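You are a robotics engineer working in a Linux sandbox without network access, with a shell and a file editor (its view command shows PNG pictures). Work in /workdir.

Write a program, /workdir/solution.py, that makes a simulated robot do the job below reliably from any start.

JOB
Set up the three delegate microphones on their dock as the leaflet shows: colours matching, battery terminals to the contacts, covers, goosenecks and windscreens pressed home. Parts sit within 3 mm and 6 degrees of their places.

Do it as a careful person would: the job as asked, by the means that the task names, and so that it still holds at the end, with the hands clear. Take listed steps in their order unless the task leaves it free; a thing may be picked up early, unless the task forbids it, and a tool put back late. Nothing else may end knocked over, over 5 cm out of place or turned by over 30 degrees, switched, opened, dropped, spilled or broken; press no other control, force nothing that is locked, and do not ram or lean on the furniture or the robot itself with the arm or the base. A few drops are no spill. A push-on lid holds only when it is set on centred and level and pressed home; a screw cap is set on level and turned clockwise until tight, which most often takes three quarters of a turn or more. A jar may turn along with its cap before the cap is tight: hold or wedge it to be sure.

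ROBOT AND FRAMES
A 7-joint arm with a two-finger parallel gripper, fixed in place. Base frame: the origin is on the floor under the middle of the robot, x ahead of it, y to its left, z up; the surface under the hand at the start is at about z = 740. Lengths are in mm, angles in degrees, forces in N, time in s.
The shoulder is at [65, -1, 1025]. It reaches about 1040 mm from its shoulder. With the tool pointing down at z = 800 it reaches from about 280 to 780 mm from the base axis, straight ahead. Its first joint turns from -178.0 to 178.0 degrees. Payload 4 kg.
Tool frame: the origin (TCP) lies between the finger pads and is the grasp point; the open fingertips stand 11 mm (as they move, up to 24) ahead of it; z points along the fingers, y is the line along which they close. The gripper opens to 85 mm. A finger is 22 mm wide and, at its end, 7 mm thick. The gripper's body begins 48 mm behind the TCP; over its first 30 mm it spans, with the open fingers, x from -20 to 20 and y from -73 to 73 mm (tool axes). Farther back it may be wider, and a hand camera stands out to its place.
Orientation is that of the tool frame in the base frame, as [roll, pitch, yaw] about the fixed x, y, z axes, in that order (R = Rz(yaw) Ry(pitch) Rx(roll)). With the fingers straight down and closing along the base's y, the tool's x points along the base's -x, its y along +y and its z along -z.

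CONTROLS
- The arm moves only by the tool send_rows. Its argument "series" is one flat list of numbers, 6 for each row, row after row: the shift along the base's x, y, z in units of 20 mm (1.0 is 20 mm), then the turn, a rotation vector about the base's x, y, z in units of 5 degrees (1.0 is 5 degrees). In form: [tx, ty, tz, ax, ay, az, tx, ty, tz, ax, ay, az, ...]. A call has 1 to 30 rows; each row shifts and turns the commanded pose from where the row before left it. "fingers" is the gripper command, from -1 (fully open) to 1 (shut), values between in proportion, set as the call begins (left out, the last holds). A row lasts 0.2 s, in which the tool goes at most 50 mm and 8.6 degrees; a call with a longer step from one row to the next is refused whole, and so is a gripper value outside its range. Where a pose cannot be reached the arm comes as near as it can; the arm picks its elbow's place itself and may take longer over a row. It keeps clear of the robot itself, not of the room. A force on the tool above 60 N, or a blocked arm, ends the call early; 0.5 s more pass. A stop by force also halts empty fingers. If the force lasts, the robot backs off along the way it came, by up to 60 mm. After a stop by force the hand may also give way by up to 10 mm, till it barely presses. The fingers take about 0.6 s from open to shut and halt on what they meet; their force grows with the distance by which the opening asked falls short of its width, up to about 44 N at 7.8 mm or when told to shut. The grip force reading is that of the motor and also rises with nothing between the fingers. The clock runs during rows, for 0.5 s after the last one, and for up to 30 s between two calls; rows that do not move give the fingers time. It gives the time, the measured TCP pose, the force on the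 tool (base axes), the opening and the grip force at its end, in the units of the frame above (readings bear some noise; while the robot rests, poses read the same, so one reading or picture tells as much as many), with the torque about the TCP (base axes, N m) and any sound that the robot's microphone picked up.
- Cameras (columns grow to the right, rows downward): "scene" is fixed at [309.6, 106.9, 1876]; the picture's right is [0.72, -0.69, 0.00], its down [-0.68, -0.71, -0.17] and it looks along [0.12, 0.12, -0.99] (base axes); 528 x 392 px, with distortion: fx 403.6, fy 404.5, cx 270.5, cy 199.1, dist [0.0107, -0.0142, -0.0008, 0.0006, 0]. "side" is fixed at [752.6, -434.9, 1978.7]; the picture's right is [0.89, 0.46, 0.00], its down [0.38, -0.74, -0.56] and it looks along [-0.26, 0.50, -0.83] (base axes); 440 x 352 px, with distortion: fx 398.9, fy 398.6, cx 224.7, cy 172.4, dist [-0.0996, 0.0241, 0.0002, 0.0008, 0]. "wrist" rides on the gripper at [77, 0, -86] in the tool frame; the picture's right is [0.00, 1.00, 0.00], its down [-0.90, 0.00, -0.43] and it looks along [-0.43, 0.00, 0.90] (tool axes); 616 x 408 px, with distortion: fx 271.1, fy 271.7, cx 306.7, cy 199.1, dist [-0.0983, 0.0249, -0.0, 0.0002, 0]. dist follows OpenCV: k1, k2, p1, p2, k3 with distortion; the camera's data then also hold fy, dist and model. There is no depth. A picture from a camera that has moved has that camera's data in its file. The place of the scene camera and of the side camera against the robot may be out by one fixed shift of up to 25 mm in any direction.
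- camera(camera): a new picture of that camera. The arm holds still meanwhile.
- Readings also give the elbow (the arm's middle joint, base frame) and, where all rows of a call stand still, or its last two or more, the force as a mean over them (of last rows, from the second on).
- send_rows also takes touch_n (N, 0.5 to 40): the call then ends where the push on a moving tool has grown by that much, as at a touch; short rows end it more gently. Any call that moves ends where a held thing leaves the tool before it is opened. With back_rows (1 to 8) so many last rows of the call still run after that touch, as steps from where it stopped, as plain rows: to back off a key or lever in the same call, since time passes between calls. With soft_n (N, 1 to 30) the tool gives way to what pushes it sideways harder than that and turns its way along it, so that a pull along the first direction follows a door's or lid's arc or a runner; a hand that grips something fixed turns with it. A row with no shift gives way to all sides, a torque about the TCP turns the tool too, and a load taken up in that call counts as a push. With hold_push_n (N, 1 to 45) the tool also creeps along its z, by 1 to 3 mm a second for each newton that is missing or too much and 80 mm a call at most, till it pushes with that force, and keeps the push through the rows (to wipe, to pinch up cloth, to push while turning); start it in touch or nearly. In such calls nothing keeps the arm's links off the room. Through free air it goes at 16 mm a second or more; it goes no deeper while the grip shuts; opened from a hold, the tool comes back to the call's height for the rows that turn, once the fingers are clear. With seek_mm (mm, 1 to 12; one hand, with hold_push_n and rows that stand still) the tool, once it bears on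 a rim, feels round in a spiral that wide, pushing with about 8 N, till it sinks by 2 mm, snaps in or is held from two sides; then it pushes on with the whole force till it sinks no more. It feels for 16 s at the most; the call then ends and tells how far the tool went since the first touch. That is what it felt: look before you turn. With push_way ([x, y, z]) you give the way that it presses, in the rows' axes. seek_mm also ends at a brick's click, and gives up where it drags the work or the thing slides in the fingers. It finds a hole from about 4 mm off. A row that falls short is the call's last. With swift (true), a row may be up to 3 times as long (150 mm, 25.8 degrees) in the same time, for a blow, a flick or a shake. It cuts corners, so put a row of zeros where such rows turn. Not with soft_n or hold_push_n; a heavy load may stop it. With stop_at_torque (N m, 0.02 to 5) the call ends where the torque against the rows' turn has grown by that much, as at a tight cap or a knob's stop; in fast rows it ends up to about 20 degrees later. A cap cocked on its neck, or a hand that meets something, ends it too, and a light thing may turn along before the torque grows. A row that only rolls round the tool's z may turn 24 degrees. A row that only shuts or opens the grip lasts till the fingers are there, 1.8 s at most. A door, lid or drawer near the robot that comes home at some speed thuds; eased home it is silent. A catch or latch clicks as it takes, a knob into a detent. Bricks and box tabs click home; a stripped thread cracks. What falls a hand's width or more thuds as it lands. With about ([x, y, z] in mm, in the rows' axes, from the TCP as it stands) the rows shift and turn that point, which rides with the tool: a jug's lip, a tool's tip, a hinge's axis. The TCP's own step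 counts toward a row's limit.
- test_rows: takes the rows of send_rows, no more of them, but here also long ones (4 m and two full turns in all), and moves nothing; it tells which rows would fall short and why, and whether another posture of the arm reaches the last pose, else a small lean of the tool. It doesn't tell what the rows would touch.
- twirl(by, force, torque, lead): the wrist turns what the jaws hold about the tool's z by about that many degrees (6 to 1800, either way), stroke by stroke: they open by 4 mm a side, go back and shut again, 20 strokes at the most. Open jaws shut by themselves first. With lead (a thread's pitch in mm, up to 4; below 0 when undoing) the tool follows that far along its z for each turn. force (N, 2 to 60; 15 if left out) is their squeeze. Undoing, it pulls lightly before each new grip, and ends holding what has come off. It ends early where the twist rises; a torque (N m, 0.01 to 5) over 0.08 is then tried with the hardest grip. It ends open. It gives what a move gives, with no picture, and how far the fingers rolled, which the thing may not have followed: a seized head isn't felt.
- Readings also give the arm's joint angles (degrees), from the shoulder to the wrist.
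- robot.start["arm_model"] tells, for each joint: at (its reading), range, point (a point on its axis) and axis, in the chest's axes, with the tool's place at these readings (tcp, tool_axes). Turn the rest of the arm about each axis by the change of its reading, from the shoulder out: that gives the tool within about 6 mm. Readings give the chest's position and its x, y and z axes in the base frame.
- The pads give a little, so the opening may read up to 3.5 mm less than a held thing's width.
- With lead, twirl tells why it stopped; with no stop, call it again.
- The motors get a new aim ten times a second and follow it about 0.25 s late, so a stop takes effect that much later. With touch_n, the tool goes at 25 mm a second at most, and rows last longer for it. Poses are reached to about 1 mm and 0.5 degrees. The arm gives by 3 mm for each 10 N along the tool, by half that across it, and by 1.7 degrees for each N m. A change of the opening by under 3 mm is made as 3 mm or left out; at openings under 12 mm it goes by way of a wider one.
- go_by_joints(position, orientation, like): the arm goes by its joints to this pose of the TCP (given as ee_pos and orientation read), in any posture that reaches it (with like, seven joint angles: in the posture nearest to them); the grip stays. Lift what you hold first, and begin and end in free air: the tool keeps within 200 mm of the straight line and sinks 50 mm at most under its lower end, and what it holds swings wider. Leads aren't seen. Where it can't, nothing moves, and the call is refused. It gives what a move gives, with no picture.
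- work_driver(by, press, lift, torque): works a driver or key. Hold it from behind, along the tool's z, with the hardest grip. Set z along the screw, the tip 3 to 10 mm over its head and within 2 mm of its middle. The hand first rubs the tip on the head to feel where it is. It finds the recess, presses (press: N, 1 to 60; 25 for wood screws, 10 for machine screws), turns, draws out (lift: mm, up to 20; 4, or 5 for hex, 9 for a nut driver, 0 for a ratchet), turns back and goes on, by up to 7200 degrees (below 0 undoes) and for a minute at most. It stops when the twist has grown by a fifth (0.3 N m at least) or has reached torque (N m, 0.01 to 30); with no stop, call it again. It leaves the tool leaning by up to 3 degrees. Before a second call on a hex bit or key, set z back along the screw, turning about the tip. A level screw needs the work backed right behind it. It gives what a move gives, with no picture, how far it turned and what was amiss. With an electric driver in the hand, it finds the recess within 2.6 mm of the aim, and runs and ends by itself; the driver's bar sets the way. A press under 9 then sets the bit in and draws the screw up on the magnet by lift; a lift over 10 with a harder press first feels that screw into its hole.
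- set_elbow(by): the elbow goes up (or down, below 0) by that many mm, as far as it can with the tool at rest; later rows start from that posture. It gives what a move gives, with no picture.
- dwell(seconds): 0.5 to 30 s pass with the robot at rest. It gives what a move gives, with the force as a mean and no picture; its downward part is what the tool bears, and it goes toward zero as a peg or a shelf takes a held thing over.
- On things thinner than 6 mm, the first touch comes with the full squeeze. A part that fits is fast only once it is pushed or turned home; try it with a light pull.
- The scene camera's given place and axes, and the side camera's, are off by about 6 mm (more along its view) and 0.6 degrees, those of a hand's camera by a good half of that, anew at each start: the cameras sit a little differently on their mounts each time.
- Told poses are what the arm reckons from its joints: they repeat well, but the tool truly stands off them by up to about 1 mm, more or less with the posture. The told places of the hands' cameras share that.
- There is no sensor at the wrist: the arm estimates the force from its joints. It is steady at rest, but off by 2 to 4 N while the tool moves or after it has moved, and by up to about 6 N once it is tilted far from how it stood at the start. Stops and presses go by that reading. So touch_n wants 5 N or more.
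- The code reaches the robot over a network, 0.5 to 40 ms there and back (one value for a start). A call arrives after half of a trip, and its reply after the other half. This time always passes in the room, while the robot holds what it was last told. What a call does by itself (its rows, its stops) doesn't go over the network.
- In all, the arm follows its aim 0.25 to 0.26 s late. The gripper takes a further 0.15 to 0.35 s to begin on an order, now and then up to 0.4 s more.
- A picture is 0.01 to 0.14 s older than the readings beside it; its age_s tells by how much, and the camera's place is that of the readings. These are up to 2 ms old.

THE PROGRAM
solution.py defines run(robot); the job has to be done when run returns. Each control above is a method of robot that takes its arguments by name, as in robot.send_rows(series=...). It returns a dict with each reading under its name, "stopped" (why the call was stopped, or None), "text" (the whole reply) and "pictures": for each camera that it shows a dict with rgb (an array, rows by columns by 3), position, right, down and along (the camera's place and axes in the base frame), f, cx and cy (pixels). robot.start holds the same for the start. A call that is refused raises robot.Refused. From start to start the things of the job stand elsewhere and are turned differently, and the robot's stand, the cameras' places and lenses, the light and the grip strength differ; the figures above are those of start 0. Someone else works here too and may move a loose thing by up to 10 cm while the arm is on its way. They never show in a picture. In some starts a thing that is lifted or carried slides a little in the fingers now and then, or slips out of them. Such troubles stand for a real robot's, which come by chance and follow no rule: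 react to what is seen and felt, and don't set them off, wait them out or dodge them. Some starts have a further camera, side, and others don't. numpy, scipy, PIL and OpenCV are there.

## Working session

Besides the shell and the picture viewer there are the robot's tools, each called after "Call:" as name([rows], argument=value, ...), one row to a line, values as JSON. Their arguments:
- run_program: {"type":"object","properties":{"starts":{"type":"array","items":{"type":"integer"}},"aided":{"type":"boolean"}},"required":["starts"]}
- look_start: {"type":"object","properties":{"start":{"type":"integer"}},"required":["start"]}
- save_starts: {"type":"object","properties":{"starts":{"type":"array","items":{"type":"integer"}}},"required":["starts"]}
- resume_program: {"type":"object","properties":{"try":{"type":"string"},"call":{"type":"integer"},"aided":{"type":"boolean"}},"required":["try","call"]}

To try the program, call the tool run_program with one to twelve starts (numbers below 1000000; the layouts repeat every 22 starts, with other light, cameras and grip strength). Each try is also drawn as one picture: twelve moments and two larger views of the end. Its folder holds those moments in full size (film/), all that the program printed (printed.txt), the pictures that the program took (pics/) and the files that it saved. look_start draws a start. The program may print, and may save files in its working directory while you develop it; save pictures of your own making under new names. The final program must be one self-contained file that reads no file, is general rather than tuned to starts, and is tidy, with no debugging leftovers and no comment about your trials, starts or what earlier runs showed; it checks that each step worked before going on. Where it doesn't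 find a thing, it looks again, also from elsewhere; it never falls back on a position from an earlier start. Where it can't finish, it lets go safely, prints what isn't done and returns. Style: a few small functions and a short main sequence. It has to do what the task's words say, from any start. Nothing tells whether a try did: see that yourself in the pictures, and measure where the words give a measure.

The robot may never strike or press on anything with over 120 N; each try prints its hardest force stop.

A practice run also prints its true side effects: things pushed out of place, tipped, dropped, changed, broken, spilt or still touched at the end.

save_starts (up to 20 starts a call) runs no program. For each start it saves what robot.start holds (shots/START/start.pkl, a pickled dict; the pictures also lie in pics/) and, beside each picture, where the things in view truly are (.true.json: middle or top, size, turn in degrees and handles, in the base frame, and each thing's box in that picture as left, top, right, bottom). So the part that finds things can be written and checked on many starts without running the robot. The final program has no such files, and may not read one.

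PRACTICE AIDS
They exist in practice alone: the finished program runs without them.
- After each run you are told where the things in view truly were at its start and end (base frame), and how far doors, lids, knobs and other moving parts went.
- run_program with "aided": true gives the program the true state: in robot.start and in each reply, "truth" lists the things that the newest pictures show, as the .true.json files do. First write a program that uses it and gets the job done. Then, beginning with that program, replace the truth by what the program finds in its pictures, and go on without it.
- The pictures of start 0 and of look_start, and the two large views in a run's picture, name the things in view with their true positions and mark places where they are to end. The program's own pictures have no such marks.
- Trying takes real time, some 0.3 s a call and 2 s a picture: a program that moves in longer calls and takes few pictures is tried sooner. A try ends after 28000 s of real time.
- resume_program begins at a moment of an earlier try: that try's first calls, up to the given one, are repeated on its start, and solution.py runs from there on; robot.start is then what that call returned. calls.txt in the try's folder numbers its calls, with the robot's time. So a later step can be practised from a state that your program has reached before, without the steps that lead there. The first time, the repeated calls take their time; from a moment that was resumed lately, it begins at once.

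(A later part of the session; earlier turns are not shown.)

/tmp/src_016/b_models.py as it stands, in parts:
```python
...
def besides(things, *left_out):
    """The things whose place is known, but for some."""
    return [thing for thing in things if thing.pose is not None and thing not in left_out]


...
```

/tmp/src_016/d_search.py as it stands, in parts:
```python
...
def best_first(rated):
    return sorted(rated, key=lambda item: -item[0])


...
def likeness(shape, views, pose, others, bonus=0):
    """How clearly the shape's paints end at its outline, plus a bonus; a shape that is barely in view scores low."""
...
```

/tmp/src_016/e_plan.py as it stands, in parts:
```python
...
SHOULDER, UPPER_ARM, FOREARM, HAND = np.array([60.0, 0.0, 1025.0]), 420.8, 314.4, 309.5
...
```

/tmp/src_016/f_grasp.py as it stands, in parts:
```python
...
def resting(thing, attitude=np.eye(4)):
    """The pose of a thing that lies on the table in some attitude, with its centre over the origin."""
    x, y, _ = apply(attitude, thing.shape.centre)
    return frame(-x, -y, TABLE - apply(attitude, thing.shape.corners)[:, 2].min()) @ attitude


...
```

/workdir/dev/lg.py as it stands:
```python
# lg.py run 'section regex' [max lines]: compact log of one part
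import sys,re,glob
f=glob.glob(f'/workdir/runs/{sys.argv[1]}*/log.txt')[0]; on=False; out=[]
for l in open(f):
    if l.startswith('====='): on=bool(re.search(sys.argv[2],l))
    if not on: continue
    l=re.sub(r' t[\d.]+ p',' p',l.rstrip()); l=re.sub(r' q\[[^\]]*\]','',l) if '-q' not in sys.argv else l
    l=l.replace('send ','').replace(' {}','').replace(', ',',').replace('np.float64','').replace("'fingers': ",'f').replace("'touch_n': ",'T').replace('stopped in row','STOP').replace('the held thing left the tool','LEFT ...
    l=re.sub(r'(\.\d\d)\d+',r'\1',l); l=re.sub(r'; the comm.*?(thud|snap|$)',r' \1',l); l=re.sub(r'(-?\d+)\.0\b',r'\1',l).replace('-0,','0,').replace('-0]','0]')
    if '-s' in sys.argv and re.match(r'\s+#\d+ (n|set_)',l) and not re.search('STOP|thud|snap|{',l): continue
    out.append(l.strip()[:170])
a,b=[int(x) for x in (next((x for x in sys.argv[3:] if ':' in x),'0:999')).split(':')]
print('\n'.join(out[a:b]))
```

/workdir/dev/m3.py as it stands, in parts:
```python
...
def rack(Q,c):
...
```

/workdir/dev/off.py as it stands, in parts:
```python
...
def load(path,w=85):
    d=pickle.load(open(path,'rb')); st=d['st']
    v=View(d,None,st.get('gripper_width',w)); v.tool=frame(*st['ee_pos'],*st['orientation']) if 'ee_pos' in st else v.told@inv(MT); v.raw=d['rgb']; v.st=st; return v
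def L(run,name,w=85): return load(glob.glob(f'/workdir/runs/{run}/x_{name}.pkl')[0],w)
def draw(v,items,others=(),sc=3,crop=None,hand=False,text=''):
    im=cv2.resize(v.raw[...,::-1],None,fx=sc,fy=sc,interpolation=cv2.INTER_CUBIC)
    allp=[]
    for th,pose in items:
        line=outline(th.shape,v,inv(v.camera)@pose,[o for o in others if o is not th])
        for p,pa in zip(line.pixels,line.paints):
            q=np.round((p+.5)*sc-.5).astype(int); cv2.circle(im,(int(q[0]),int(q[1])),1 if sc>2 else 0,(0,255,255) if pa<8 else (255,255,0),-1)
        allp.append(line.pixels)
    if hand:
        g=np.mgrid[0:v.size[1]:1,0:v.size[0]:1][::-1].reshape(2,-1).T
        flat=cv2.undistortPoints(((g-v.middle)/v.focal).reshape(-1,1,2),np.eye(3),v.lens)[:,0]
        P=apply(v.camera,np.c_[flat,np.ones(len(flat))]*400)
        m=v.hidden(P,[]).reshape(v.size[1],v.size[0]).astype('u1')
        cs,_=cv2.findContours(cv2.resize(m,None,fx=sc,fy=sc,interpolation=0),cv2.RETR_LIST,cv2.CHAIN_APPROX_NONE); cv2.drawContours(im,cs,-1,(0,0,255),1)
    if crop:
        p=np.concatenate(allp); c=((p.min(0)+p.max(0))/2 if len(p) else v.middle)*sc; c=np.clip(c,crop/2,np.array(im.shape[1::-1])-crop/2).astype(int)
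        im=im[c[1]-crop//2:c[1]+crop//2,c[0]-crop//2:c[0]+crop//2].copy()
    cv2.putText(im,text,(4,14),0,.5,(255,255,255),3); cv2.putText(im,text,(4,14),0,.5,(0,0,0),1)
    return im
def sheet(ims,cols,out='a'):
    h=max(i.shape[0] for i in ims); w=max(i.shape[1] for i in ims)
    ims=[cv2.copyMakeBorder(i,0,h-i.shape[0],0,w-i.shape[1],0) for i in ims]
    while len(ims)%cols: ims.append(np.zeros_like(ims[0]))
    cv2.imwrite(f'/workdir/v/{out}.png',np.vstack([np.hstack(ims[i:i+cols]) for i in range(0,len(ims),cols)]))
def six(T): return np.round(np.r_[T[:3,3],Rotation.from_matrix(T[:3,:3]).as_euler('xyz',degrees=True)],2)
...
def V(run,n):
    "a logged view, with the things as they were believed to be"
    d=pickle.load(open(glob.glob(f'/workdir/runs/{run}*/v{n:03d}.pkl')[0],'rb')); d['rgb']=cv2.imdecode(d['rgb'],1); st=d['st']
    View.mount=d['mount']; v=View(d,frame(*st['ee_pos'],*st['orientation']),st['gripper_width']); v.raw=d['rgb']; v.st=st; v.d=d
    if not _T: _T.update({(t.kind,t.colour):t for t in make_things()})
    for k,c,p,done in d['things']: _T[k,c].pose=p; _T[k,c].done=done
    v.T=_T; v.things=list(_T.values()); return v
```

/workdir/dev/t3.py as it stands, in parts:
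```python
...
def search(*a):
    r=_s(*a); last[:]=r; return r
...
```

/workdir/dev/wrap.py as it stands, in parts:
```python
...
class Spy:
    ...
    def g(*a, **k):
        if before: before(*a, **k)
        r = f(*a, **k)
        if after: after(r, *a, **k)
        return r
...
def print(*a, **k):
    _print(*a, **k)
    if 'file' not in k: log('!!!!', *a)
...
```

View /workdir/v/a.png

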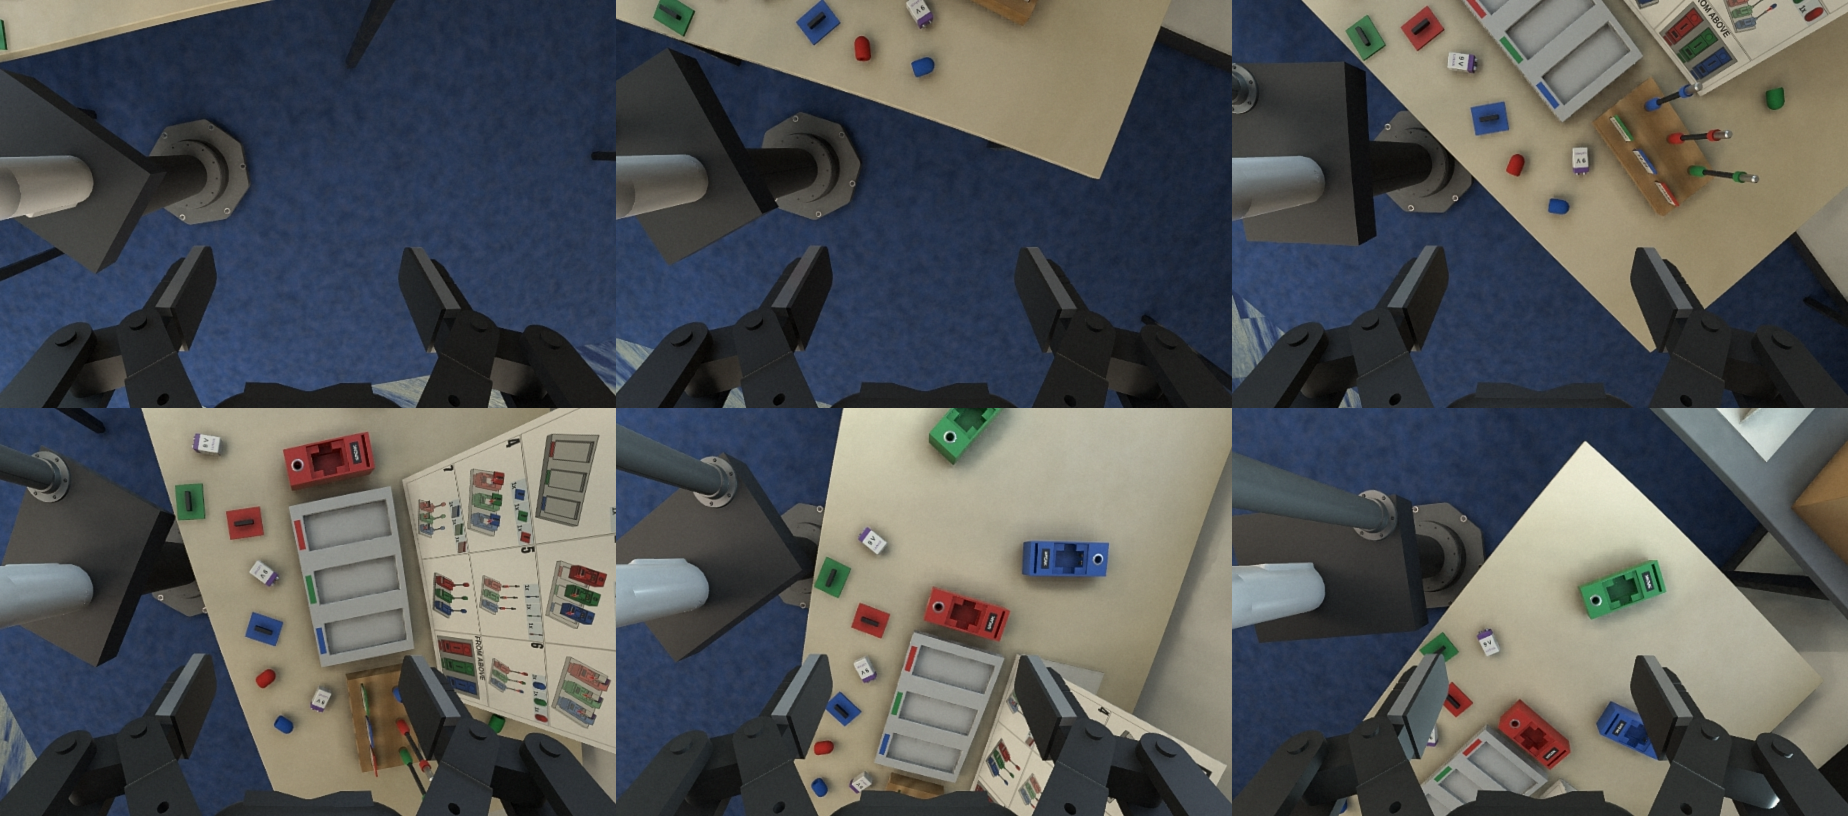

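```bash
cd /workdir; cat > /tmp/s.py <<'E'
exec(open('/workdir/dev/off.py').read())
views=[V('016_start53',n) for n in range(1,11)]
v=views[-1]; things=v.things; rack=things[2]
print([ (t.kind,t.pose is not None) for t in things[:4]])
for t in things[2:]: t.pose=None
views=views[:9]
others=besides(things,rack)
for f in best_first(search(rack,views,others,resting(rack))): print('%.2f %.2f %.2f'%(f.score,f.support,likeness(rack.shape,views,f.pose,others)),six(f.pose))
ims=[]
for v in views[1:4]+views[5:6]:
    ims.append(cv2.cvtColor((v.maps[...,4]*255).astype('u1'),cv2.COLOR_GRAY2BGR))
sheet(ims,2)
E
OMP_NUM_THREADS=1 python /tmp/s.py; cat dev/t3.py
```

```text
[('dock', True), ('leaflet', True), ('rack', True), ('unit', True)]
0.49 0.57 0.46 [  15.66 1058.8   740.     -0.      0.   -132.45]
0.49 0.57 0.46 [  15.65 1058.81  740.      0.     -0.     47.56]
0.35 0.46 0.21 [698.3   96.43 739.93   0.     0.   129.26]
0.35 0.46 0.21 [698.3   96.43 739.93  -0.    -0.01 -50.73]
0.35 0.45 0.21 [698.37  96.33 739.93   0.    -0.01 -50.74]
0.35 0.45 0.21 [698.38  96.31 739.93  -0.     0.01 129.26]
0.13 0.21 0.08 [ 787.94 -228.79  739.99    0.     -0.     44.68]
0.12 0.22 0.05 [ 784.42 -232.23  740.     -0.     -0.   -135.34]
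exec(open('dev/off.py').read())
cal=pickle.load(open('dev/cal.pkl','rb'))
NAME={'unit':'delegate unit','battery':'block battery','cover':'battery cover','gooseneck':'gooseneck','windscreen':'foam windscreen','plate':'name plate'}
starts=[int(a) for a in sys.argv[1:]] or range(22)
_s=search; last=[]
def search(*a):
    r=_s(*a); last[:]=r; return r
for s in starts:
    t0=time.time(); run=f'00[78]_start{s}'; vs=[L(run,f's{i}') for i in range(6)]+[L(run,f'c{i}') for i in range(3)]
    tr=pickle.load(open(glob.glob(f'runs/{run}/truth.pkl')[0],'rb'))
    things=make_things(); dock,rack=things[0],things[2]; View.mount=np.eye(4); line=f'{s}:'
    ok=spot(dock,vs[:6],things); line+=' dock %s %.1f'%(ok,norm(step_between(dock.pose,cal[s][1])) if ok else 0)
    View.mount,dock.pose=cal[s]
    def err(th):
        c=[t for t in tr if t['name']==NAME.get(th.kind)]
        if not c: return ''
        t=min(c,key=lambda t:norm(th.centre-t['centre'])); d=norm(th.centre[:2]-t['centre'][:2])
        if th.colour=='blue' and th.kind in('cover','gooseneck','windscreen'): return ''
        yaw=heading(th.pose[:3,2]) if th.kind=='windscreen' else heading(th.pose[:3,0]); m={'cover':180,'gooseneck':1}.get(th.kind,360)
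        dy=(yaw-t['yaw']+m/2)%m-m/2
        return '' if d<3 and abs(dy)<5 else '!!%.0f/%.0f'%(d,dy)
    racked=[t for t in things if t.kind in RACK_SEATS]
    for th in things[1:]:
        if th in racked: line+=err(th) if th.pose is not None else ''; continue
        if not spot(th,vs,things): line+=f' {th.kind[:2]} NONE'; continue
        if th is rack: seat_in_rack(rack,racked,vs)
        r=best_first((likeness(th.shape,vs,f.pose,besides(things,th))*(.6+.4*f.support),f.pose) for f in last if f.score)
        oth=[x[0] for x in r if norm(apply(x[1],th.shape.centre)-th.centre)>20]
        line+=f' {th.kind[:2]}%02.0f/%02.0f'%(r[0][0]*100,100*max(oth+[0]))+err(th)
    print(line,'t%.0f'%(time.time()-t0),flush=True)
```

```bash
cd /workdir; python dev/lg.py 016_start51 'gooseneck .red' -s | cut -c1-200 | sed -n 10,62p; python - <<'E'
exec(open('/workdir/dev/off.py').read())
for s in range(22):
    d=pickle.load(open(f'/workdir/dev/inv{s}.pkl','rb'))
    P=[x[-1] if isinstance(x,tuple) else x for x in (d if isinstance(d,list) else d.values())]
    P=np.array([p[:2,3] for p in P if isinstance(p,np.ndarray) and p.shape==(4,4)])-SHOULDER[:2]
    az=np.degrees(np.arctan2(P[:,1],P[:,0])); r=norm(P,axis=1)
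    print(s,len(P),'az %.0f %.0f r %.0f %.0f'%(az.min(),az.max(),r.min(),r.max()),end=' | ')
E
```

```text
#444 n1 d[0,0,0] {f1} p[640,-359.3,974.5][179.9,-8.6,-28.7] F[-0.1,-1.2,1.6] w0/34.7
!!!! gooseneck (red): forced drop
#445 n1 d[0,0,0] {f0.74} p[640,-359.3,974.5][179.9,-8.6,-28.7] F[-0.2,-1.1,1.4] w10.8/0
#447 n1 d[0,0,0] {f-1} p[636.8,-357.5,1040][-179.7,-8.8,-28.8] F[3.2,0.2,-1.1] w84.8/0
RELOCATE gooseneck (red) [639.6,-359.5,807.2,-0.2,1.6,-28.6]
#449 LOOK v81
#451 LOOK v82
#453 LOOK v83
CAND gooseneck (red) ['0.65/0.67 [607,-389,749,116,86,-163]','0.65/0.59 [607,-389,749,0,90,81]','0.65/0.59 [607,-389,749,0,90,81]'] cpu 337
RELOCATED True [606.9,-388.8,749.2,115.9,85.7,-162.9]
PLAN gooseneck (red) NONE
DRAG gooseneck (red) [619.3,-307.4,783.5,180,-25,0] [15.9,-12.2]
#454 n1 d[0,0,0] {f1} p[582.7,-408.3,1001.8][-179.9,0.2,-141.9] F[1.2,1.7,0.7] w0/32.9
#456 n26 d[0,0,-38] {T8} p[619.9,-307.4,777.5][179.8,-25.1,0] F[3.6,0,3.1] w0/33.2
!!!! gooseneck (red): it had to be dragged into the open
#458 n1 d[0,0,0] {f0.74} p[619.7,-306.7,820.7][179.8,-25,0] F[1.5,-0.3,-1.8] w10.8/0
#460 n1 d[0,0,0] {f-1} p[609.4,-307.1,883.7][179.8,-25,0] F[1.5,-1.7,1.6] w84.8/0
RELOCATE gooseneck (red) [606.9,-388.8,749.2,115.9,85.7,-162.9]
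#462 LOOK v84
#464 LOOK v85
#466 LOOK v86
TRACK dock moved [0.3,-0.3,-0.6,0,0.1,-0.3]
CAND gooseneck (red) ['0.70/0.69 [606,-389,749,162,88,-117]','0.70/0.69 [606,-389,749,-178,88,-96]','0.68/0.61 [606,-388,748,111,90,-168]'] cpu 387
RELOCATED True [606.2,-388.9,748.7,162.1,88,-116.7]
PLAN gooseneck (red) NONE
DRAG gooseneck (red) [618.6,-307.5,783,180,-25,0] [15.9,-12.2]
#467 n1 d[0,0,0] {f1} p[562.8,-356.9,1003][179.7,-0.2,-138.7] F[1.3,1.2,1.6] w0/29.6
#469 n26 d[0,0,-38] {T8} p[619.6,-307.8,777.5][-180,-25.2,-0.2] F[1.8,-1.2,4.1] w0/32.6
!!!! gooseneck (red): it had to be dragged into the open
#471 n1 d[0,0,0] {f0.74} p[618.8,-307,819.6][-179.9,-25,-0.2] F[1.4,-1.7,-0.7] w10.8/0
#473 n1 d[0,0,0] {f-1} p[608,-307.5,881.9][-179.9,-25,-0.3] F[-0.9,-0.8,-0.7] w85.2/0.1
RELOCATE gooseneck (red) [606.2,-388.9,748.7,162.1,88,-116.7]
#475 LOOK v87
#477 LOOK v88
#479 LOOK v89
TRACK dock moved [-0.3,0.2,-0.3,-0.1,0,-0.2]
CAND gooseneck (red) ['0.68/0.59 [606,-388,748,8,90,89]','0.66/0.65 [606,-389,749,126,86,-153]','0.66/0.65 [606,-389,749,-118,85,-36]'] cpu 433
RELOCATED True [606.3,-388.3,748.5,8.3,90,89.4]
PLAN gooseneck (red) NONE
DRAG gooseneck (red) [619,-307.1,783.7,180,25,-105] [15.9,-12.2]
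#480 n1 d[0,0,0] {f1} p[562,-357,1001.3][-179.8,0,-138.8] F[2,0.1,1.8] w0/32.3
#482 n26 d[0,0,-38] {T8} p[619.4,-307.4,780.6][179.7,25,-105] F[0,0.4,2.2] w0/32.3 STOP 26: the force on the tool changed by as much as was asked
#483 n6 d[15.9,-12.2,0] {T20} p[634.9,-319.2,780.6][179.7,25,-105] F[1.3,0.4,2.6] w0/32.1
!!!! gooseneck (red): it had to be dragged into the open
#485 n1 d[0,0,0] {f0.74} p[634.4,-318.9,825.5][179.8,24.9,-105] F[2.1,-1,-0.1] w10.8/0
#487 n1 d[0,0,0] {f-1} p[632,-328.8,887.8][179.7,24.9,-105] F[1.2,-2.4,2.9] w85.2/0.1
RELOCATE gooseneck (red) [622.1,-400.5,748.5,8.3,90,89.4]
#489 LOOK v90
#491 LOOK v91
#493 LOOK v92
CAND gooseneck (red) ['0.66/0.66 [606,-388,749,156,88,-123]','0.63/0.56 [606,-388,749,149,90,-130]','0.61/0.55 [606,-388,749,157,90,-122]'] cpu 470
RELOCATED True [605.9,-388.5,748.6,155.8,88,-123.1]
PLAN gooseneck (red) NONE
0 21 az -5 94 r 327 759 | 1 21 az -5 75 r 318 746 | 2 21 az -36 57 r 265 760 | 3 21 az -57 51 r 247 739 | 4 21 az -53 44 r 248 726 | 5 21 az 1 97 r 306 755 | 6 21 az -2 89 r 365 780 | 7 21 az -67 40 r 250 737 | 8 21 az -14 77 r 318 752 | 9 21 az -4 85 r 296 903 | 10 21 az -59 31 r 298 737 | 11 21 az -56 56 r 249 677 | 12 21 az -30 74 r 225 790 | 13 21 az -8 82 r 394 825 | 14 21 az 8 97 r 301 812 | 15 21 az -8 89 r 345 761 | 16 21 az -1 93 r 363 758 | 17 21 az 1 90 r 334 771 | 18 21 az -45 56 r 316 761 | 19 21 az -4 93 r 317 759 | 20 21 az -9 83 r 303 752 | 21 21 az 4 81 r 392 763 | 
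```

```bash
cd /workdir; cat > /tmp/s.py <<'E'
exec(open('/workdir/dev/off.py').read())
ims=[]
for n in (84,85,86):
    v=V('016_start51',n); g=v.T['gooseneck','red']; ims.append(draw(v,[(g,g.pose)],v.things,sc=1))
sheet(ims,3)
for t in v.things[:3]: print(t,six(t.pose))
E
python /tmp/s.py
```

```text
dock [ 539.3  -202.64  739.33   -0.2     0.    -99.27]
leaflet [ 674.78 -143.45  738.74    0.13    0.29  -92.61]
rack [ 502.11 -501.48  739.81    0.     -0.01  -91.48]
```

View /workdir/v/a.png

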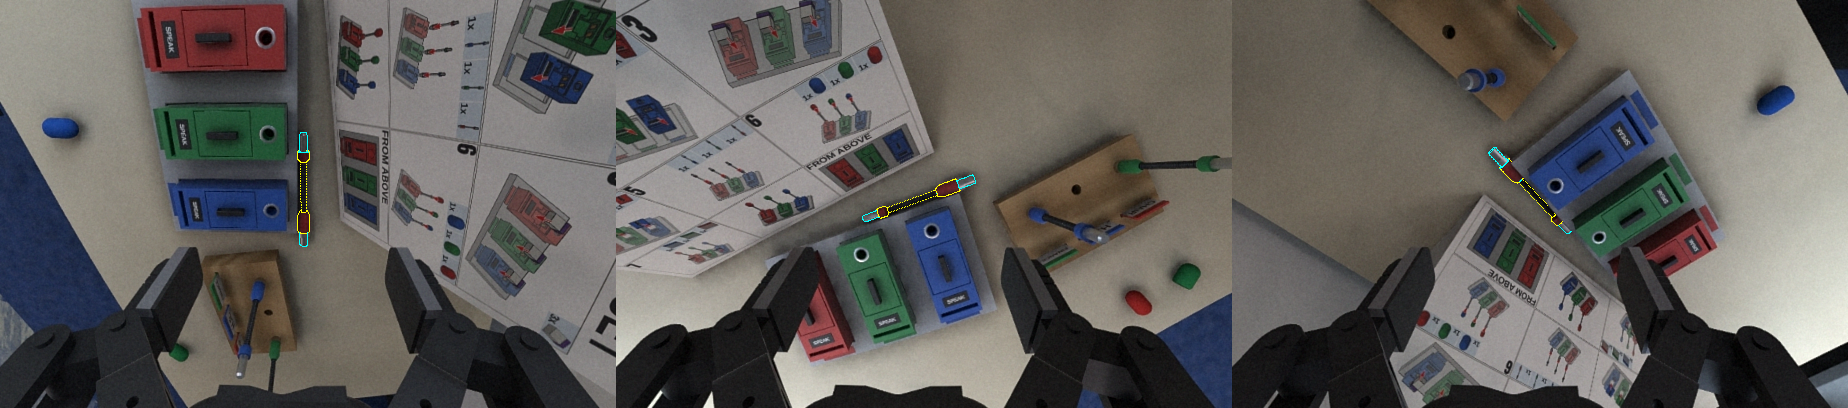

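```bash
cd /workdir; python dev/lg.py 016_start52 'gooseneck .red' -s | cut -c1-200 | grep -v '^#.*{f' | grep -A48 'PLAN' | tail -75
```

```text
PLAN gooseneck (red) cost 0.8 unit (red) axis 1 (0,0,153) open 29.7 tool [740.1,67.7,922.6,180,-10,0.9] -> [479.7,385,942.9,-180,-9.9,40.6]
#325 set_ n0 d[0,0,0] {'by': 200} p[737.3,67.6,987.3][-179.8,-10,0.9] F[1.4,-0.2,0.3] w29.6/0
#326 LOOK v60
RECOG gooseneck (red) True 0.84 moved [1.4,0.2,0,0,0,0.6]
#328 n13 d[3.8,-0.4,-64.3] {T10} p[742.1,68.1,922.8][179.7,-10.2,1.5] F[-0.1,1.2,1.3] w29.6/0.1
DROP gooseneck (red) carry
!!!! gooseneck (red): forced drop
RELOCATE gooseneck (red) [724.7,214.2,806.5,-0.4,1.4,14.5]
#339 LOOK v61
#341 LOOK v62
#343 LOOK v63
CAND gooseneck (red) ['0.88/0.67 [741,211,748,-178,90,-57]','0.88/0.67 [741,211,748,-178,90,-57]','0.85/0.71 [741,211,749,98,81,-142]'] cpu 184
RELOCATED True [740.8,211.2,748.5,-177.7,90,-56.6]
PLAN gooseneck (red) cost 5.3 unit (red) axis 1 (0,0,110) open 27.8 tool [680.1,311.8,769.3,180,-20,-58.9] -> [465.7,399.9,892,-179.8,70,140.8]
#347 LOOK v64
RECOG gooseneck (red) True 0.60 moved [-0.6,-0.4,-0.2,0,0,0.1]
#349 n13 d[3,-5.8,-63.7] {T10} p[678.1,312.8,768.7][-180,-20.4,-59] F[0.4,0.2,0.5] w27.7/0.1
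DROP gooseneck (red) rise
!!!! gooseneck (red): forced drop
RELOCATE gooseneck (red) [738.9,209.8,773.6,0,89.9,121]
#359 LOOK v65
#361 LOOK v66
#363 LOOK v67
CAND gooseneck (red) ['0.91/0.71 [726,204,749,179,90,-60]','0.90/0.71 [726,204,749,179,90,-60]','0.86/0.75 [726,204,749,-168,89,-47]'] cpu 196
RELOCATED True [726,204.2,748.6,179.1,90,-59.5]
PLAN gooseneck (red) cost 6.7 unit (red) axis 1 (0,0,153) open 29.7 tool [644.5,337.4,766.3,180,-10,-58.5] -> [490.8,371.5,930.5,179.6,80,-59.8]
#367 LOOK v68
RECOG gooseneck (red) True 0.59 moved [0.5,-0.8,0,0,0,0.5]
#369 n13 d[2.8,-3.1,-64.9] {T10} p[644.2,336,766.3][179.9,-9.8,-57.8] F[-1,2.4,1.5] w30.4/0
#373 LOOK v69
GRIP gooseneck (red) True score 0.85 sup 0.85 moved [-2.7,2.2,0.6,0.6,0.7,0]
HOST False moved [0,0,0,0,0,0]
#375 LOOK v70
#377 LOOK v71
#379 set_ n0 d[0,0,0] {'by': 200} p[470.9,321.2,953.5][179.7,0,141.9] F[0.6,0.7,-0.6] w9.9/46.7
#380 LOOK v72
TRACK dock moved [0.4,0.5,0.1,-0.2,0,-0.3]
#383 LOOK v73
GRIP gooseneck (red) True score 0.92 sup 0.92 moved [0.3,-0.1,-0.1,-0.2,-0.1,0]
HOST False moved [0,0,0,0,0,0]
#385 LOOK v74
GRIP gooseneck (red) True score 0.88 sup 0.88 moved [-0.1,-0.5,-0.3,-0.2,0,0]
HOST False moved [0,0,0,0,0,0]
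BROUGHT miss [0.26,0.16,0.2,0.45,0.01,-0.37]
#387 n15 d[0,0,-21.8] {T8} p[492.4,372.7,946][179.7,79.4,-59.5] F[-0.2,2.6,2.5] w9.9/46.4 STOP 7: the force on the tool changed by as much as was asked
FELT gooseneck (red) True off seat [-0.7,0,15.7]
#390 LOOK v75
GRIP gooseneck (red) True score 0.89 sup 0.89 moved [0.2,-0.1,0.4,-0.1,-0.1,0]
HOST False moved [0,0,0,0,0,0]
BROUGHT miss [0.1,-0.14,-0.01,-0.19,0.07,0.1]
#392 n15 d[0,0,-22] {T8} p[492.1,371.4,946][-177.9,79.9,-57.7] F[-1.1,1.5,1.2] w9.9/47 STOP 7: the force on the tool changed by as much as was asked
FELT gooseneck (red) True off seat [-0.3,0.5,16.2]
#395 LOOK v76
GRIP gooseneck (red) True score 0.89 sup 0.89 moved [0,-0.5,0.2,-0.2,-0.1,0]
HOST False moved [0,0,0,0,0,0]
BROUGHT miss [0.94,-0.5,-0.11,0.26,-0.24,0.13]
#401 n15 d[0,0,-22.1] {T8} p[493.5,373.4,946.1][179.2,79.8,-60.6] F[-0.6,3.2,2.5] w9.9/47.1 STOP 6: the force on the tool changed by as much as was asked
FELT gooseneck (red) True off seat [0.1,1.1,16.5]
#404 LOOK v77
GRIP gooseneck (red) True score 0.91 sup 0.91 moved [0.9,-0.7,-0.1,-0.3,-0.2,0]
HOST False moved [0,0,0,0,0,0]
BROUGHT miss [-0.35,0.11,-0.19,0.03,0.27,0.2]
#410 n15 d[0,0,-22.2] {T8} p[490.5,371.8,945.6][-177.7,80.2,-57.5] F[-1.3,1.1,2.7] w9.9/46.5 STOP 6: the force on the tool changed by as much as was asked
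FELT gooseneck (red) True off seat [-1.4,0.5,16]
#413 LOOK v78
GRIP gooseneck (red) True score 0.92 sup 0.92 moved [-0.2,-0.5,0,-0.1,-0.1,0]
HOST False moved [0,0,0,0,0,0]
BROUGHT miss [0.16,0.06,-0.01,0.08,0.26,-0.31]
#417 n15 d[0,0,-22] {T8} p[493.3,370.2,946.1][-177.7,80.2,-57] F[-1,3.1,2.2] w9.9/47 STOP 6: the force on the tool changed by as much as was asked
FELT gooseneck (red) True off seat [1.1,-1.7,16.5]
#420 LOOK v79
GRIP gooseneck (red) True score 0.90 sup 0.90 moved [0.7,-0.2,-0.1,-0.2,-0.2,0]
HOST False moved [0,0,0,0,0,0]
BROUGHT miss [0.46,-0.66,0.44,0.18,-0.24,0.15]
```

```bash
cd /workdir; cat > /tmp/s.py <<'E'
exec(open('/workdir/dev/off.py').read())
ims=[]
for r,n,c in (('016_start52',69,'red'),('016_start52',74,'red')):
    v=V(r,n); g=v.T['gooseneck',c]; ims.append(draw(v,[(g,g.pose),(g.host,g.host.pose)],v.things,sc=1.5))
sheet(ims,2)
E
sed -i 's/sc=3,crop=None,hand=False/sc=3,crop=None,hand=False/' dev/off.py; python /tmp/s.py;  python dev/lg.py 016_start50 'gooseneck .green' -s | grep -E 'PLAN|HOST|FELT|LOOK' | cut -c1-200 | head -30
```

```text
PLAN gooseneck (green) cost 1.7 unit (green) axis 1 (0,0,153) open 29.7 tool [797.7,104.3,923.6,-180,-20,-1.9] -> [509.2,363.8,944.9,180,-19.9,31.1]
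#362 LOOK v65
#375 LOOK v66
#377 LOOK v67
#379 LOOK v68
PLAN gooseneck (green) cost 6.6 unit (green) axis 1 (0,0,110) open 17.8 tool [540,428.8,768.7,180,-10,-38.1] -> [521.4,348.6,888.5,179.4,80,-69.5]
#383 LOOK v69
#390 LOOK v70
HOST False moved [0,0,0,0,0,0]
#392 LOOK v71
#394 LOOK v72
#396 LOOK v73
#399 LOOK v74
HOST False moved [0,0,0,0,0,0]
#401 LOOK v75
HOST False moved [0,0,0,0,0,0]
FELT gooseneck (green) True off seat [-0.1,0.1,16.4]
#406 LOOK v76
HOST False moved [0,0,0,0,0,0]
FELT gooseneck (green) True off seat [-0.1,-0.3,16.5]
#411 LOOK v77
HOST False moved [0,0,0,0,0,0]
FELT gooseneck (green) True off seat [1.2,0.4,15.9]
#416 LOOK v78
HOST False moved [0,0,0,0,0,0]
FELT gooseneck (green) True off seat [-1.6,0.2,16.6]
#425 LOOK v79
HOST False moved [0,0,0,0,0,0]
FELT gooseneck (green) False off seat [1.4,-2.3,1.5]
```

View /workdir/v/a.png

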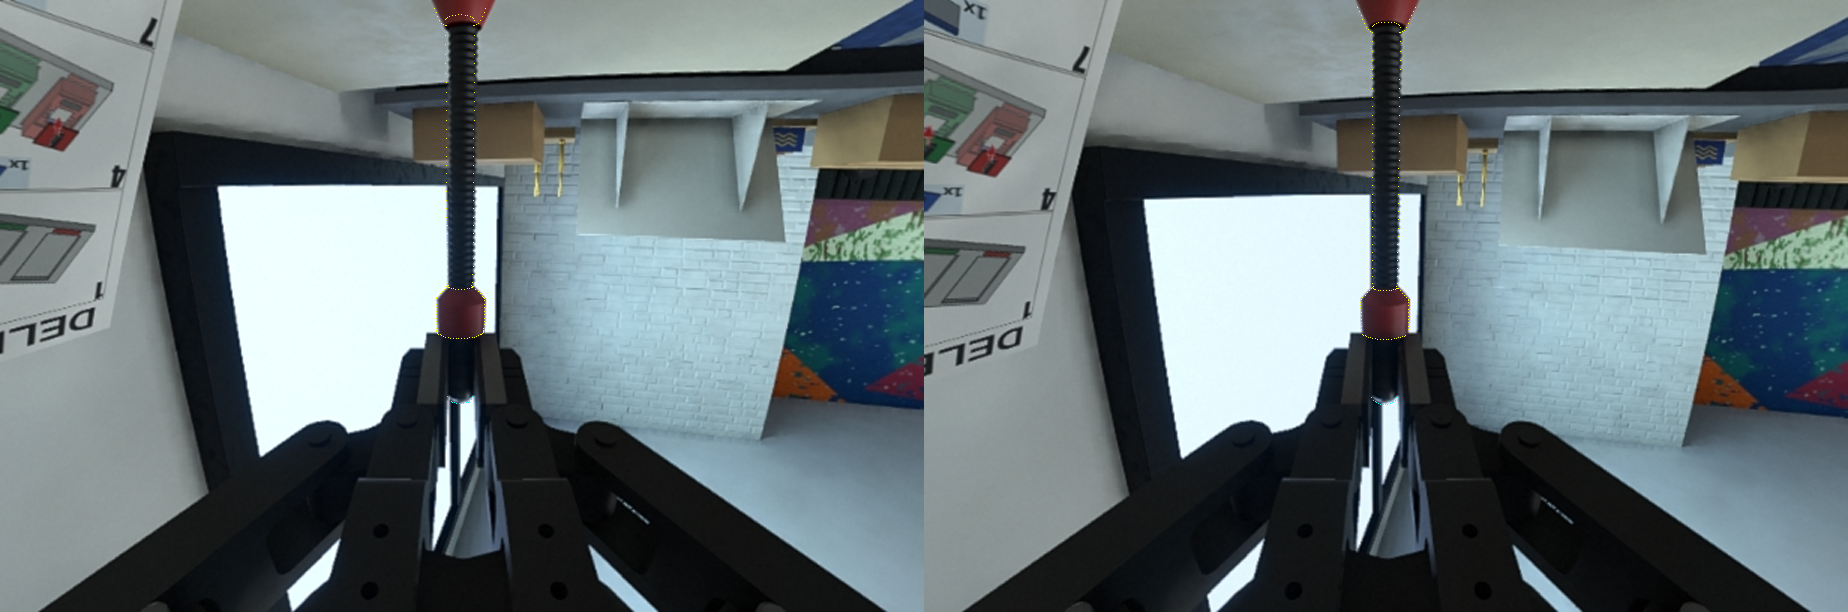

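```bash
cd /workdir; for k in rack dock leaflet; do echo -n "$k: "; for f in runs/01[0-6]_*/log.txt; do grep -h "SEARCH $k" $f | sed -E "s/.*\['([0-9.]+)\/([0-9.]+) .*', '.*/\1/" | tr '\n' '+'; echo -n " "; done; echo; done; ls -d runs/0{09,1}* | tr '\n' ' '; du -sh runs
```

```text
rack:   SEARCH rack [(np.float64(0.58), [510.0, -216.1, 739.9, -0.0, 0.0, 89.5]), (np.float64(0.58), [510.0, -216.1, 739.9, 0.0, -0.0, -90.5])]+    SEARCH rack [(np.float64(0.65), [723.3, 87.2, 739.8, 0.0, -0.0, 134.8]), (np.float64(0.65), [723.3, 87.2, 739.8, -0.0, 0.0, -45.2])]+   SEARCH rack [(np.float64(0.59), [742.1, 92.3, 739.8, 0.0, 0.0, -51.4]), (np.float64(0.59), [742.1, 92.3, 739.8, -0.0, -0.0, 128.6])]+   SEARCH rack [(np.float64(0.44), [577.4, -417.6, 740.0, 0.0, -0.0, -67.9]), (np.float64(0.44), [577.4, -417.6, 740.0, -0.0, 0.0, 112.1])]+   SEARCH rack [(np.float64(0.6), [583.6, -427.7, 739.9, -0.0, 0.0, 70.5]), (np.float64(0.6), [583.6, -427.7, 739.9, 0.0, -0.0, -109.5])]+   SEARCH rack [(np.float64(0.27), [570.9, 188.2, 740.1, 0.0, 0.0, 152.2]), (np.float64(0.27), [570.9, 188.2, 740.1, -0.0, -0.0, -27.8])]+   SEARCH rack [(np.float64(0.55), [733.4, 129.1, 739.9, -0.0, 0.0, 138.0]), (np.float64(0.55), [733.4, 129.1, 739.9, 0.0, -0.0, -42.0])]+   SEARCH rack [(np.float64(0.59), [503.1, -501.5, 739.9, -0.0, -0.0, 88.4]), (np.float64(0.59), [503.1, -501.5, 739.9, -0.0, -0.0, 88.4])]+   SEARCH rack [(np.float64(0.67), [720.0, 52.7, 740.0, 0.0, 0.0, -58.9]), (np.float64(0.67), [720.0, 52.7, 740.0, -0.0, -0.0, 121.1])]+   SEARCH rack [(np.float64(0.53), [722.9, 70.0, 739.8, 0.0, 0.0, -50.4]), (np.float64(0.53), [722.9, 70.0, 739.8, 0.0, 0.0, -50.4])]+   SEARCH rack [(np.float64(0.63), [514.7, -439.9, 739.9, 0.0, -0.0, -93.5]), (np.float64(0.63), [514.7, -439.9, 739.9, -0.0, 0.0, 86.5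])]+   SEARCH rack [(np.float64(0.59), [453.1, -365.5, 739.9, 0.0, 0.0, -113.8]), (np.float64(0.59), [453.1, -365.5, 739.9, -0.0, -0.0, 66.2])]+   SEARCH rack [(np.float64(0.32), [481.8, -47.3, 740.1, -0.0, -0.0, -98.2]), (np.float64(0.32), [481.8, -47.3, 740.1, 0.0, 0.0, 81.8])]+   SEARCH rack [(np.float64(0.52), '0.64/0.63 [577, -418, 740, 0, 0, -68]'), (np.float64(0.52), '0.64/0.62 [577, -418, 740, 0, 0, 112]')]+   SEARCH rack [(np.float64(0.66), '0.91/0.78 [503, -502, 740, 0, 0, 88]'), (np.float64(0.66), '0.91/0.78 [503, -502, 740, 0, 0, 88]')]+   SEARCH rack [(np.float64(0.67), '1.05/0.90 [515, -440, 740, 0, 0, 86]'), (np.float64(0.67), '1.05/0.90 [515, -440, 740, 0, 0, -94]')]+   SEARCH rack [(np.float64(0.59), '0.73/0.67 [821, -12, 740, 0, 0, 128]'), (np.float64(0.59), '0.73/0.67 [821, -12, 740, 0, 0, 128]')]+   SEARCH rack [(np.float64(0.59), '0.65/0.60 [709, 167, 740, 0, 0, -48]'), (np.float64(0.58), '0.65/0.60 [709, 167, 740, 0, 0, 132]')]+   SEARCH rack [(np.float64(0.59), '0.69/0.64 [746, 128, 740, 0, 0, 138]'), (np.float64(0.59), '0.69/0.64 [746, 128, 740, 0, 0, -42]')]+   SEARCH rack [(np.float64(0.68), '0.88/0.74 [668, 162, 740, 0, 0, 137]'), (np.float64(0.68), '0.88/0.74 [668, 162, 740, 0, 0, -43]')]+   SEARCH rack [(np.float64(0.52), '0.57/0.56 [700, 87, 740, 0, 0, -61]'), (np.float64(0.52), '0.57/0.56 [700, 87, 740, 0, 0, -61]')]+ 0.69+ 0.88+ 0.99+ 0.88+ 1.03+ 0.84+ 0.49+ 1.09+ 0.93+ 0.73+ 1.03+ 0.79+ 0.88+ 0.49+ 
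dock:   SEARCH dock [(np.float64(0.62), [506.4, 49.9, 739.4, -0.0, 0.0, -90.1]), (np.float64(0.62), [506.4, 49.9, 739.4, -0.0, 0.0, -90.1])]+    SEARCH dock [(np.float64(0.53), [491.2, 248.7, 740.3, -0.0, 0.0, -45.1]), (np.float64(0.53), [491.0, 248.6, 740.3, -0.0, 0.0, -45.0])]+   SEARCH dock [(np.float64(0.48), [516.0, 280.1, 739.2, 0.0, -0.0, -49.1]), (np.float64(0.48), [516.0, 280.1, 739.2, 0.0, -0.0, -49.1])]+   SEARCH dock [(np.float64(0.4), [464.9, -90.0, 739.3, 0.0, 0.0, -80.0]), (np.float64(0.37), [464.7, -88.5, 739.5, 0.0, 0.1, -80.0])]+   SEARCH dock [(np.float64(0.53), [517.0, -107.7, 739.4, 0.0, -0.0, -83.7]), (np.float64(0.5), [517.7, -107.7, 739.6, -0.0, -0.0, -83.7])]+   SEARCH dock [(np.float64(0.58), [400.5, 368.3, 740.1, -0.0, -0.1, 40.9]), (np.float64(0.57), [400.5, 368.3, 740.1, -0.0, -0.1, 40.9])]+   SEARCH dock [(np.float64(0.47), [465.2, 327.0, 740.1, -0.0, 0.0, -49.0]), (np.float64(0.47), [465.2, 327.0, 740.1, -0.0, 0.0, -49.0])]+   SEARCH dock [(np.float64(0.64), [540.6, -204.0, 740.2, 0.0, -0.0, -99.6]), (np.float64(0.11), [429.8, 16.0, 740.0, -0.0, -0.0, 74.1])]+   SEARCH dock [(np.float64(0.33), [521.9, 277.3, 740.5, -0.1, 0.0, -39.1]), (np.float64(0.31), [521.5, 276.9, 740.5, -0.0, 0.0, -38.8])]+   SEARCH dock [(np.float64(0.45), [533.6, 277.9, 739.5, 0.0, -0.0, -49.4]), (np.float64(0.45), [533.6, 277.9, 739.5, 0.0, -0.0, -49.4])]+   SEARCH dock [(np.float64(0.53), [538.1, -146.8, 739.7, 0.1, 0.0, 92.5]), (np.float64(0.52), [538.1, -146.9, 739.7, 0.1, 0.0, 92.5])]+   SEARCH dock [(np.float64(0.44), [449.8, -68.8, 739.7, 0.0, -0.0, -87.7]), (np.float64(0.44), [449.8, -68.8, 739.8, 0.0, -0.0, -87.7])]+   SEARCH dock [(np.float64(0.29), [421.2, 235.0, 740.6, -0.1, 0.0, -94.8]), (np.float64(0.27), [421.6, 234.7, 740.5, -0.1, 0.0, -95.0])]+   SEARCH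 dock [(np.float64(0.47), '0.37/0.38 [464, -87, 740, 0, 0, -80]'), (np.float64(0.04), '0.09/0.16 [535, 457, 740, 0, 0, 1]')]+   SEARCH dock [(np.float64(0.71), '0.90/0.74 [541, -204, 740, 0, 0, -100]'), (np.float64(0.08), '0.13/0.22 [915, -151, 740, 0, 0, -35]')]+   SEARCH dock [(np.float64(0.62), '0.71/0.63 [538, -146, 740, 0, 0, 92]'), (np.float64(0.62), '0.71/0.63 [538, -146, 740, 0, 0, 92]')]+   SEARCH dock [(np.float64(0.74), '0.97/0.78 [642, 273, 739, 0, 0, -44]'), (np.float64(0.74), '0.97/0.78 [642, 273, 739, 0, 0, -44]')]+   SEARCH dock [(np.float64(0.51), '0.51/0.50 [437, 327, 740, 0, 0, -48]'), (np.float64(0.51), '0.51/0.50 [437, 327, 740, 0, 0, -48]')]+   SEARCH dock [(np.float64(0.68), '0.63/0.53 [486, 316, 740, 0, 0, -42]'), (np.float64(0.68), '0.62/0.53 [486, 316, 740, 0, 0, -42]')]+   SEARCH dock [(np.float64(0.52), '0.37/0.36 [488, 394, 740, 0, 0, -56]'), (np.float64(0.52), '0.36/0.35 [488, 394, 740, 0, 0, -56]')]+   SEARCH dock [(np.float64(0.55), '0.70/0.67 [440, 388, 739, 0, 0, 123]'), (np.float64(0.55), '0.70/0.67 [440, 388, 739, 0, 0, 123]')]+ 0.97+ 0.90+ 0.88+ 0.42+ 0.51+ 0.71+ 0.69+ 0.40+ 0.60+ 0.80+ 0.59+ 0.69+ 0.55+ 1.00+ 
leaflet:   SEARCH leaflet [(np.float64(0.35), [699.2, 49.6, 739.9, 0.0, 0.0, -94.1]), (np.float64(0.35), [699.1, 49.6, 739.9, 0.0, 0.0, -94.1])]+    SEARCH leaflet [(np.float64(0.44), [602.2, 450.0, 739.4, 0.1, 0.1, -36.9]), (np.float64(0.44), [602.2, 450.0, 739.4, 0.1, 0.1, -36.9])]+   SEARCH leaflet [(np.float64(0.51), [614.3, 456.6, 739.4, 0.1, 0.1, -42.8]), (np.float64(0.07), [143.9, 613.4, 740.0, 0.0, 0.0, -52.0])]+   SEARCH leaflet [(np.float64(0.46), [708.3, -12.7, 739.3, 0.1, 0.1, -93.1]), (np.float64(0.4), [709.7, -12.6, 739.7, 0.0, 0.1, -93.8])]+   SEARCH leaflet [(np.float64(0.53), [724.6, -65.9, 739.5, 0.0, 0.1, -90.5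]), (np.float64(0.53), [724.6, -65.9, 739.5, 0.0, 0.1, -90.5])]+   SEARCH leaflet [(np.float64(0.44), [554.9, 516.0, 739.8, 0.0, 0.0, -39.2]), (np.float64(0.44), [554.8, 515.8, 739.8, 0.0, 0.0, -39.1])]+   SEARCH leaflet [(np.float64(0.25), [623.0, 538.5, 739.5, 0.0, 0.1, -46.7]), (np.float64(0.25), [623.0, 538.5, 739.5, 0.0, 0.1, -46.7])]+   SEARCH leaflet [(np.float64(0.39), [676.7, -143.6, 739.6, 0.1, 0.1, -92.7]), (np.float64(0.39), [675.7, -143.8, 739.5, 0.1, 0.1, -92.3])]+   SEARCH leaflet [(np.float64(0.49), [674.2, 409.8, 739.4, 0.1, 0.1, -45.0]), (np.float64(0.49), [674.1, 409.8, 739.4, 0.1, 0.1, -45.0])]+   SEARCH leaflet [(np.float64(0.3), [656.1, 322.0, 739.5, 0.1, 0.1, -46.5]), (np.float64(0.3), [656.1, 322.0, 739.5, 0.1, 0.1, -46.5])]+   SEARCH leaflet [(np.float64(0.5), [707.1, -225.5, 739.3, 0.1, 0.2, -90.2]), (np.float64(0.5), [707.2, -225.5, 739.3, 0.1, 0.2, -90.2])]+   SEARCH leaflet [(np.float64(0.36), [720.3, -151.4, 739.8, 0.0, 0.0, -91.0]), (np.float64(0.06), [291.6, -416.9, 740.0, 0.0, 0.0, 84.6])]+   SEARCH leaflet [(np.float64(0.49), [646.8, 134.0, 740.2, 0.0, -0.0, -89.8]), (np.float64(0.49), [646.8, 134.0, 740.2, 0.0, -0.0, -89.8])]+   SEARCH leaflet [(np.float64(0.44), '0.68/0.73 [710, -13, 740, 0, 0, -94]'), (np.float64(0.45), '0.65/0.68 [709, -13, 740, 0, 0, -94]')]+   SEARCH leaflet [(np.float64(0.45), '0.69/0.73 [677, -144, 740, 0, 0, -93]'), (np.float64(0.44), '0.67/0.72 [676, -144, 740, 0, 0, -92]')]+   SEARCH leaflet [(np.float64(0.54), '0.83/0.80 [707, -226, 739, 0, 0, -90]'), (np.float64(0.54), '0.83/0.80 [707, -226, 739, 0, 0, -90]')]+   SEARCH leaflet [(np.float64(0.45), '0.77/0.81 [705, 437, 739, 0, 0, -50]'), (np.float64(0.45), '0.77/0.81 [705, 437, 739, 0, 0, -50]')]+   SEARCH leaflet [(np.float64(0.48), '0.72/0.73 [559, 493, 739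, 0, 0, -51]'), (np.float64(0.49), '0.71/0.72 [560, 495, 739, 0, 0, -52]')]+   SEARCH leaflet [(np.float64(0.38), '0.67/0.77 [581, 459, 740, 0, 0, -44]'), (np.float64(0.38), '0.67/0.76 [581, 459, 740, 0, 0, -44]')]+   SEARCH leaflet [(np.float64(0.36), '0.60/0.69 [642, 445, 740, 0, 0, -48]'), (np.float64(0.36), '0.59/0.69 [643, 446, 740, 0, 0, -48]')]+   SEARCH leaflet [(np.float64(0.46), '0.75/0.78 [635, 424, 739, 0, 0, -45]'), (np.float64(0.46), '0.74/0.77 [635, 424, 739, 0, 0, -45]')]+ 0.73+ 0.79+ 0.85+ 0.86+ 0.89+ 0.85+ 0.75+ 0.84+ 0.85+ 0.83+ 0.89+ 0.68+ 0.90+ 0.68+ 
runs/009_start2 runs/010_start2 runs/011_start2 runs/012_start2 runs/013_start22 runs/013_start23 runs/013_start25 runs/013_start26 runs/013_start27 runs/013_start28 runs/013_start29 runs/013_start30 runs/013_start31 runs/013_start32 runs/013_start33 runs/013_start34 runs/014_start25 runs/014_start29 runs/014_start32 runs/014_start35 runs/014_start36 runs/014_start37 runs/014_start38 runs/014_start39 runs/015_start40 runs/015_start41 runs/015_start42 runs/015_start43 runs/015_start44 runs/015_start45 runs/015_start46 runs/015_start47 runs/016_start48 runs/016_start49 runs/016_start50 runs/016_start51 runs/016_start52 runs/016_start53 3.8G	runs
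```

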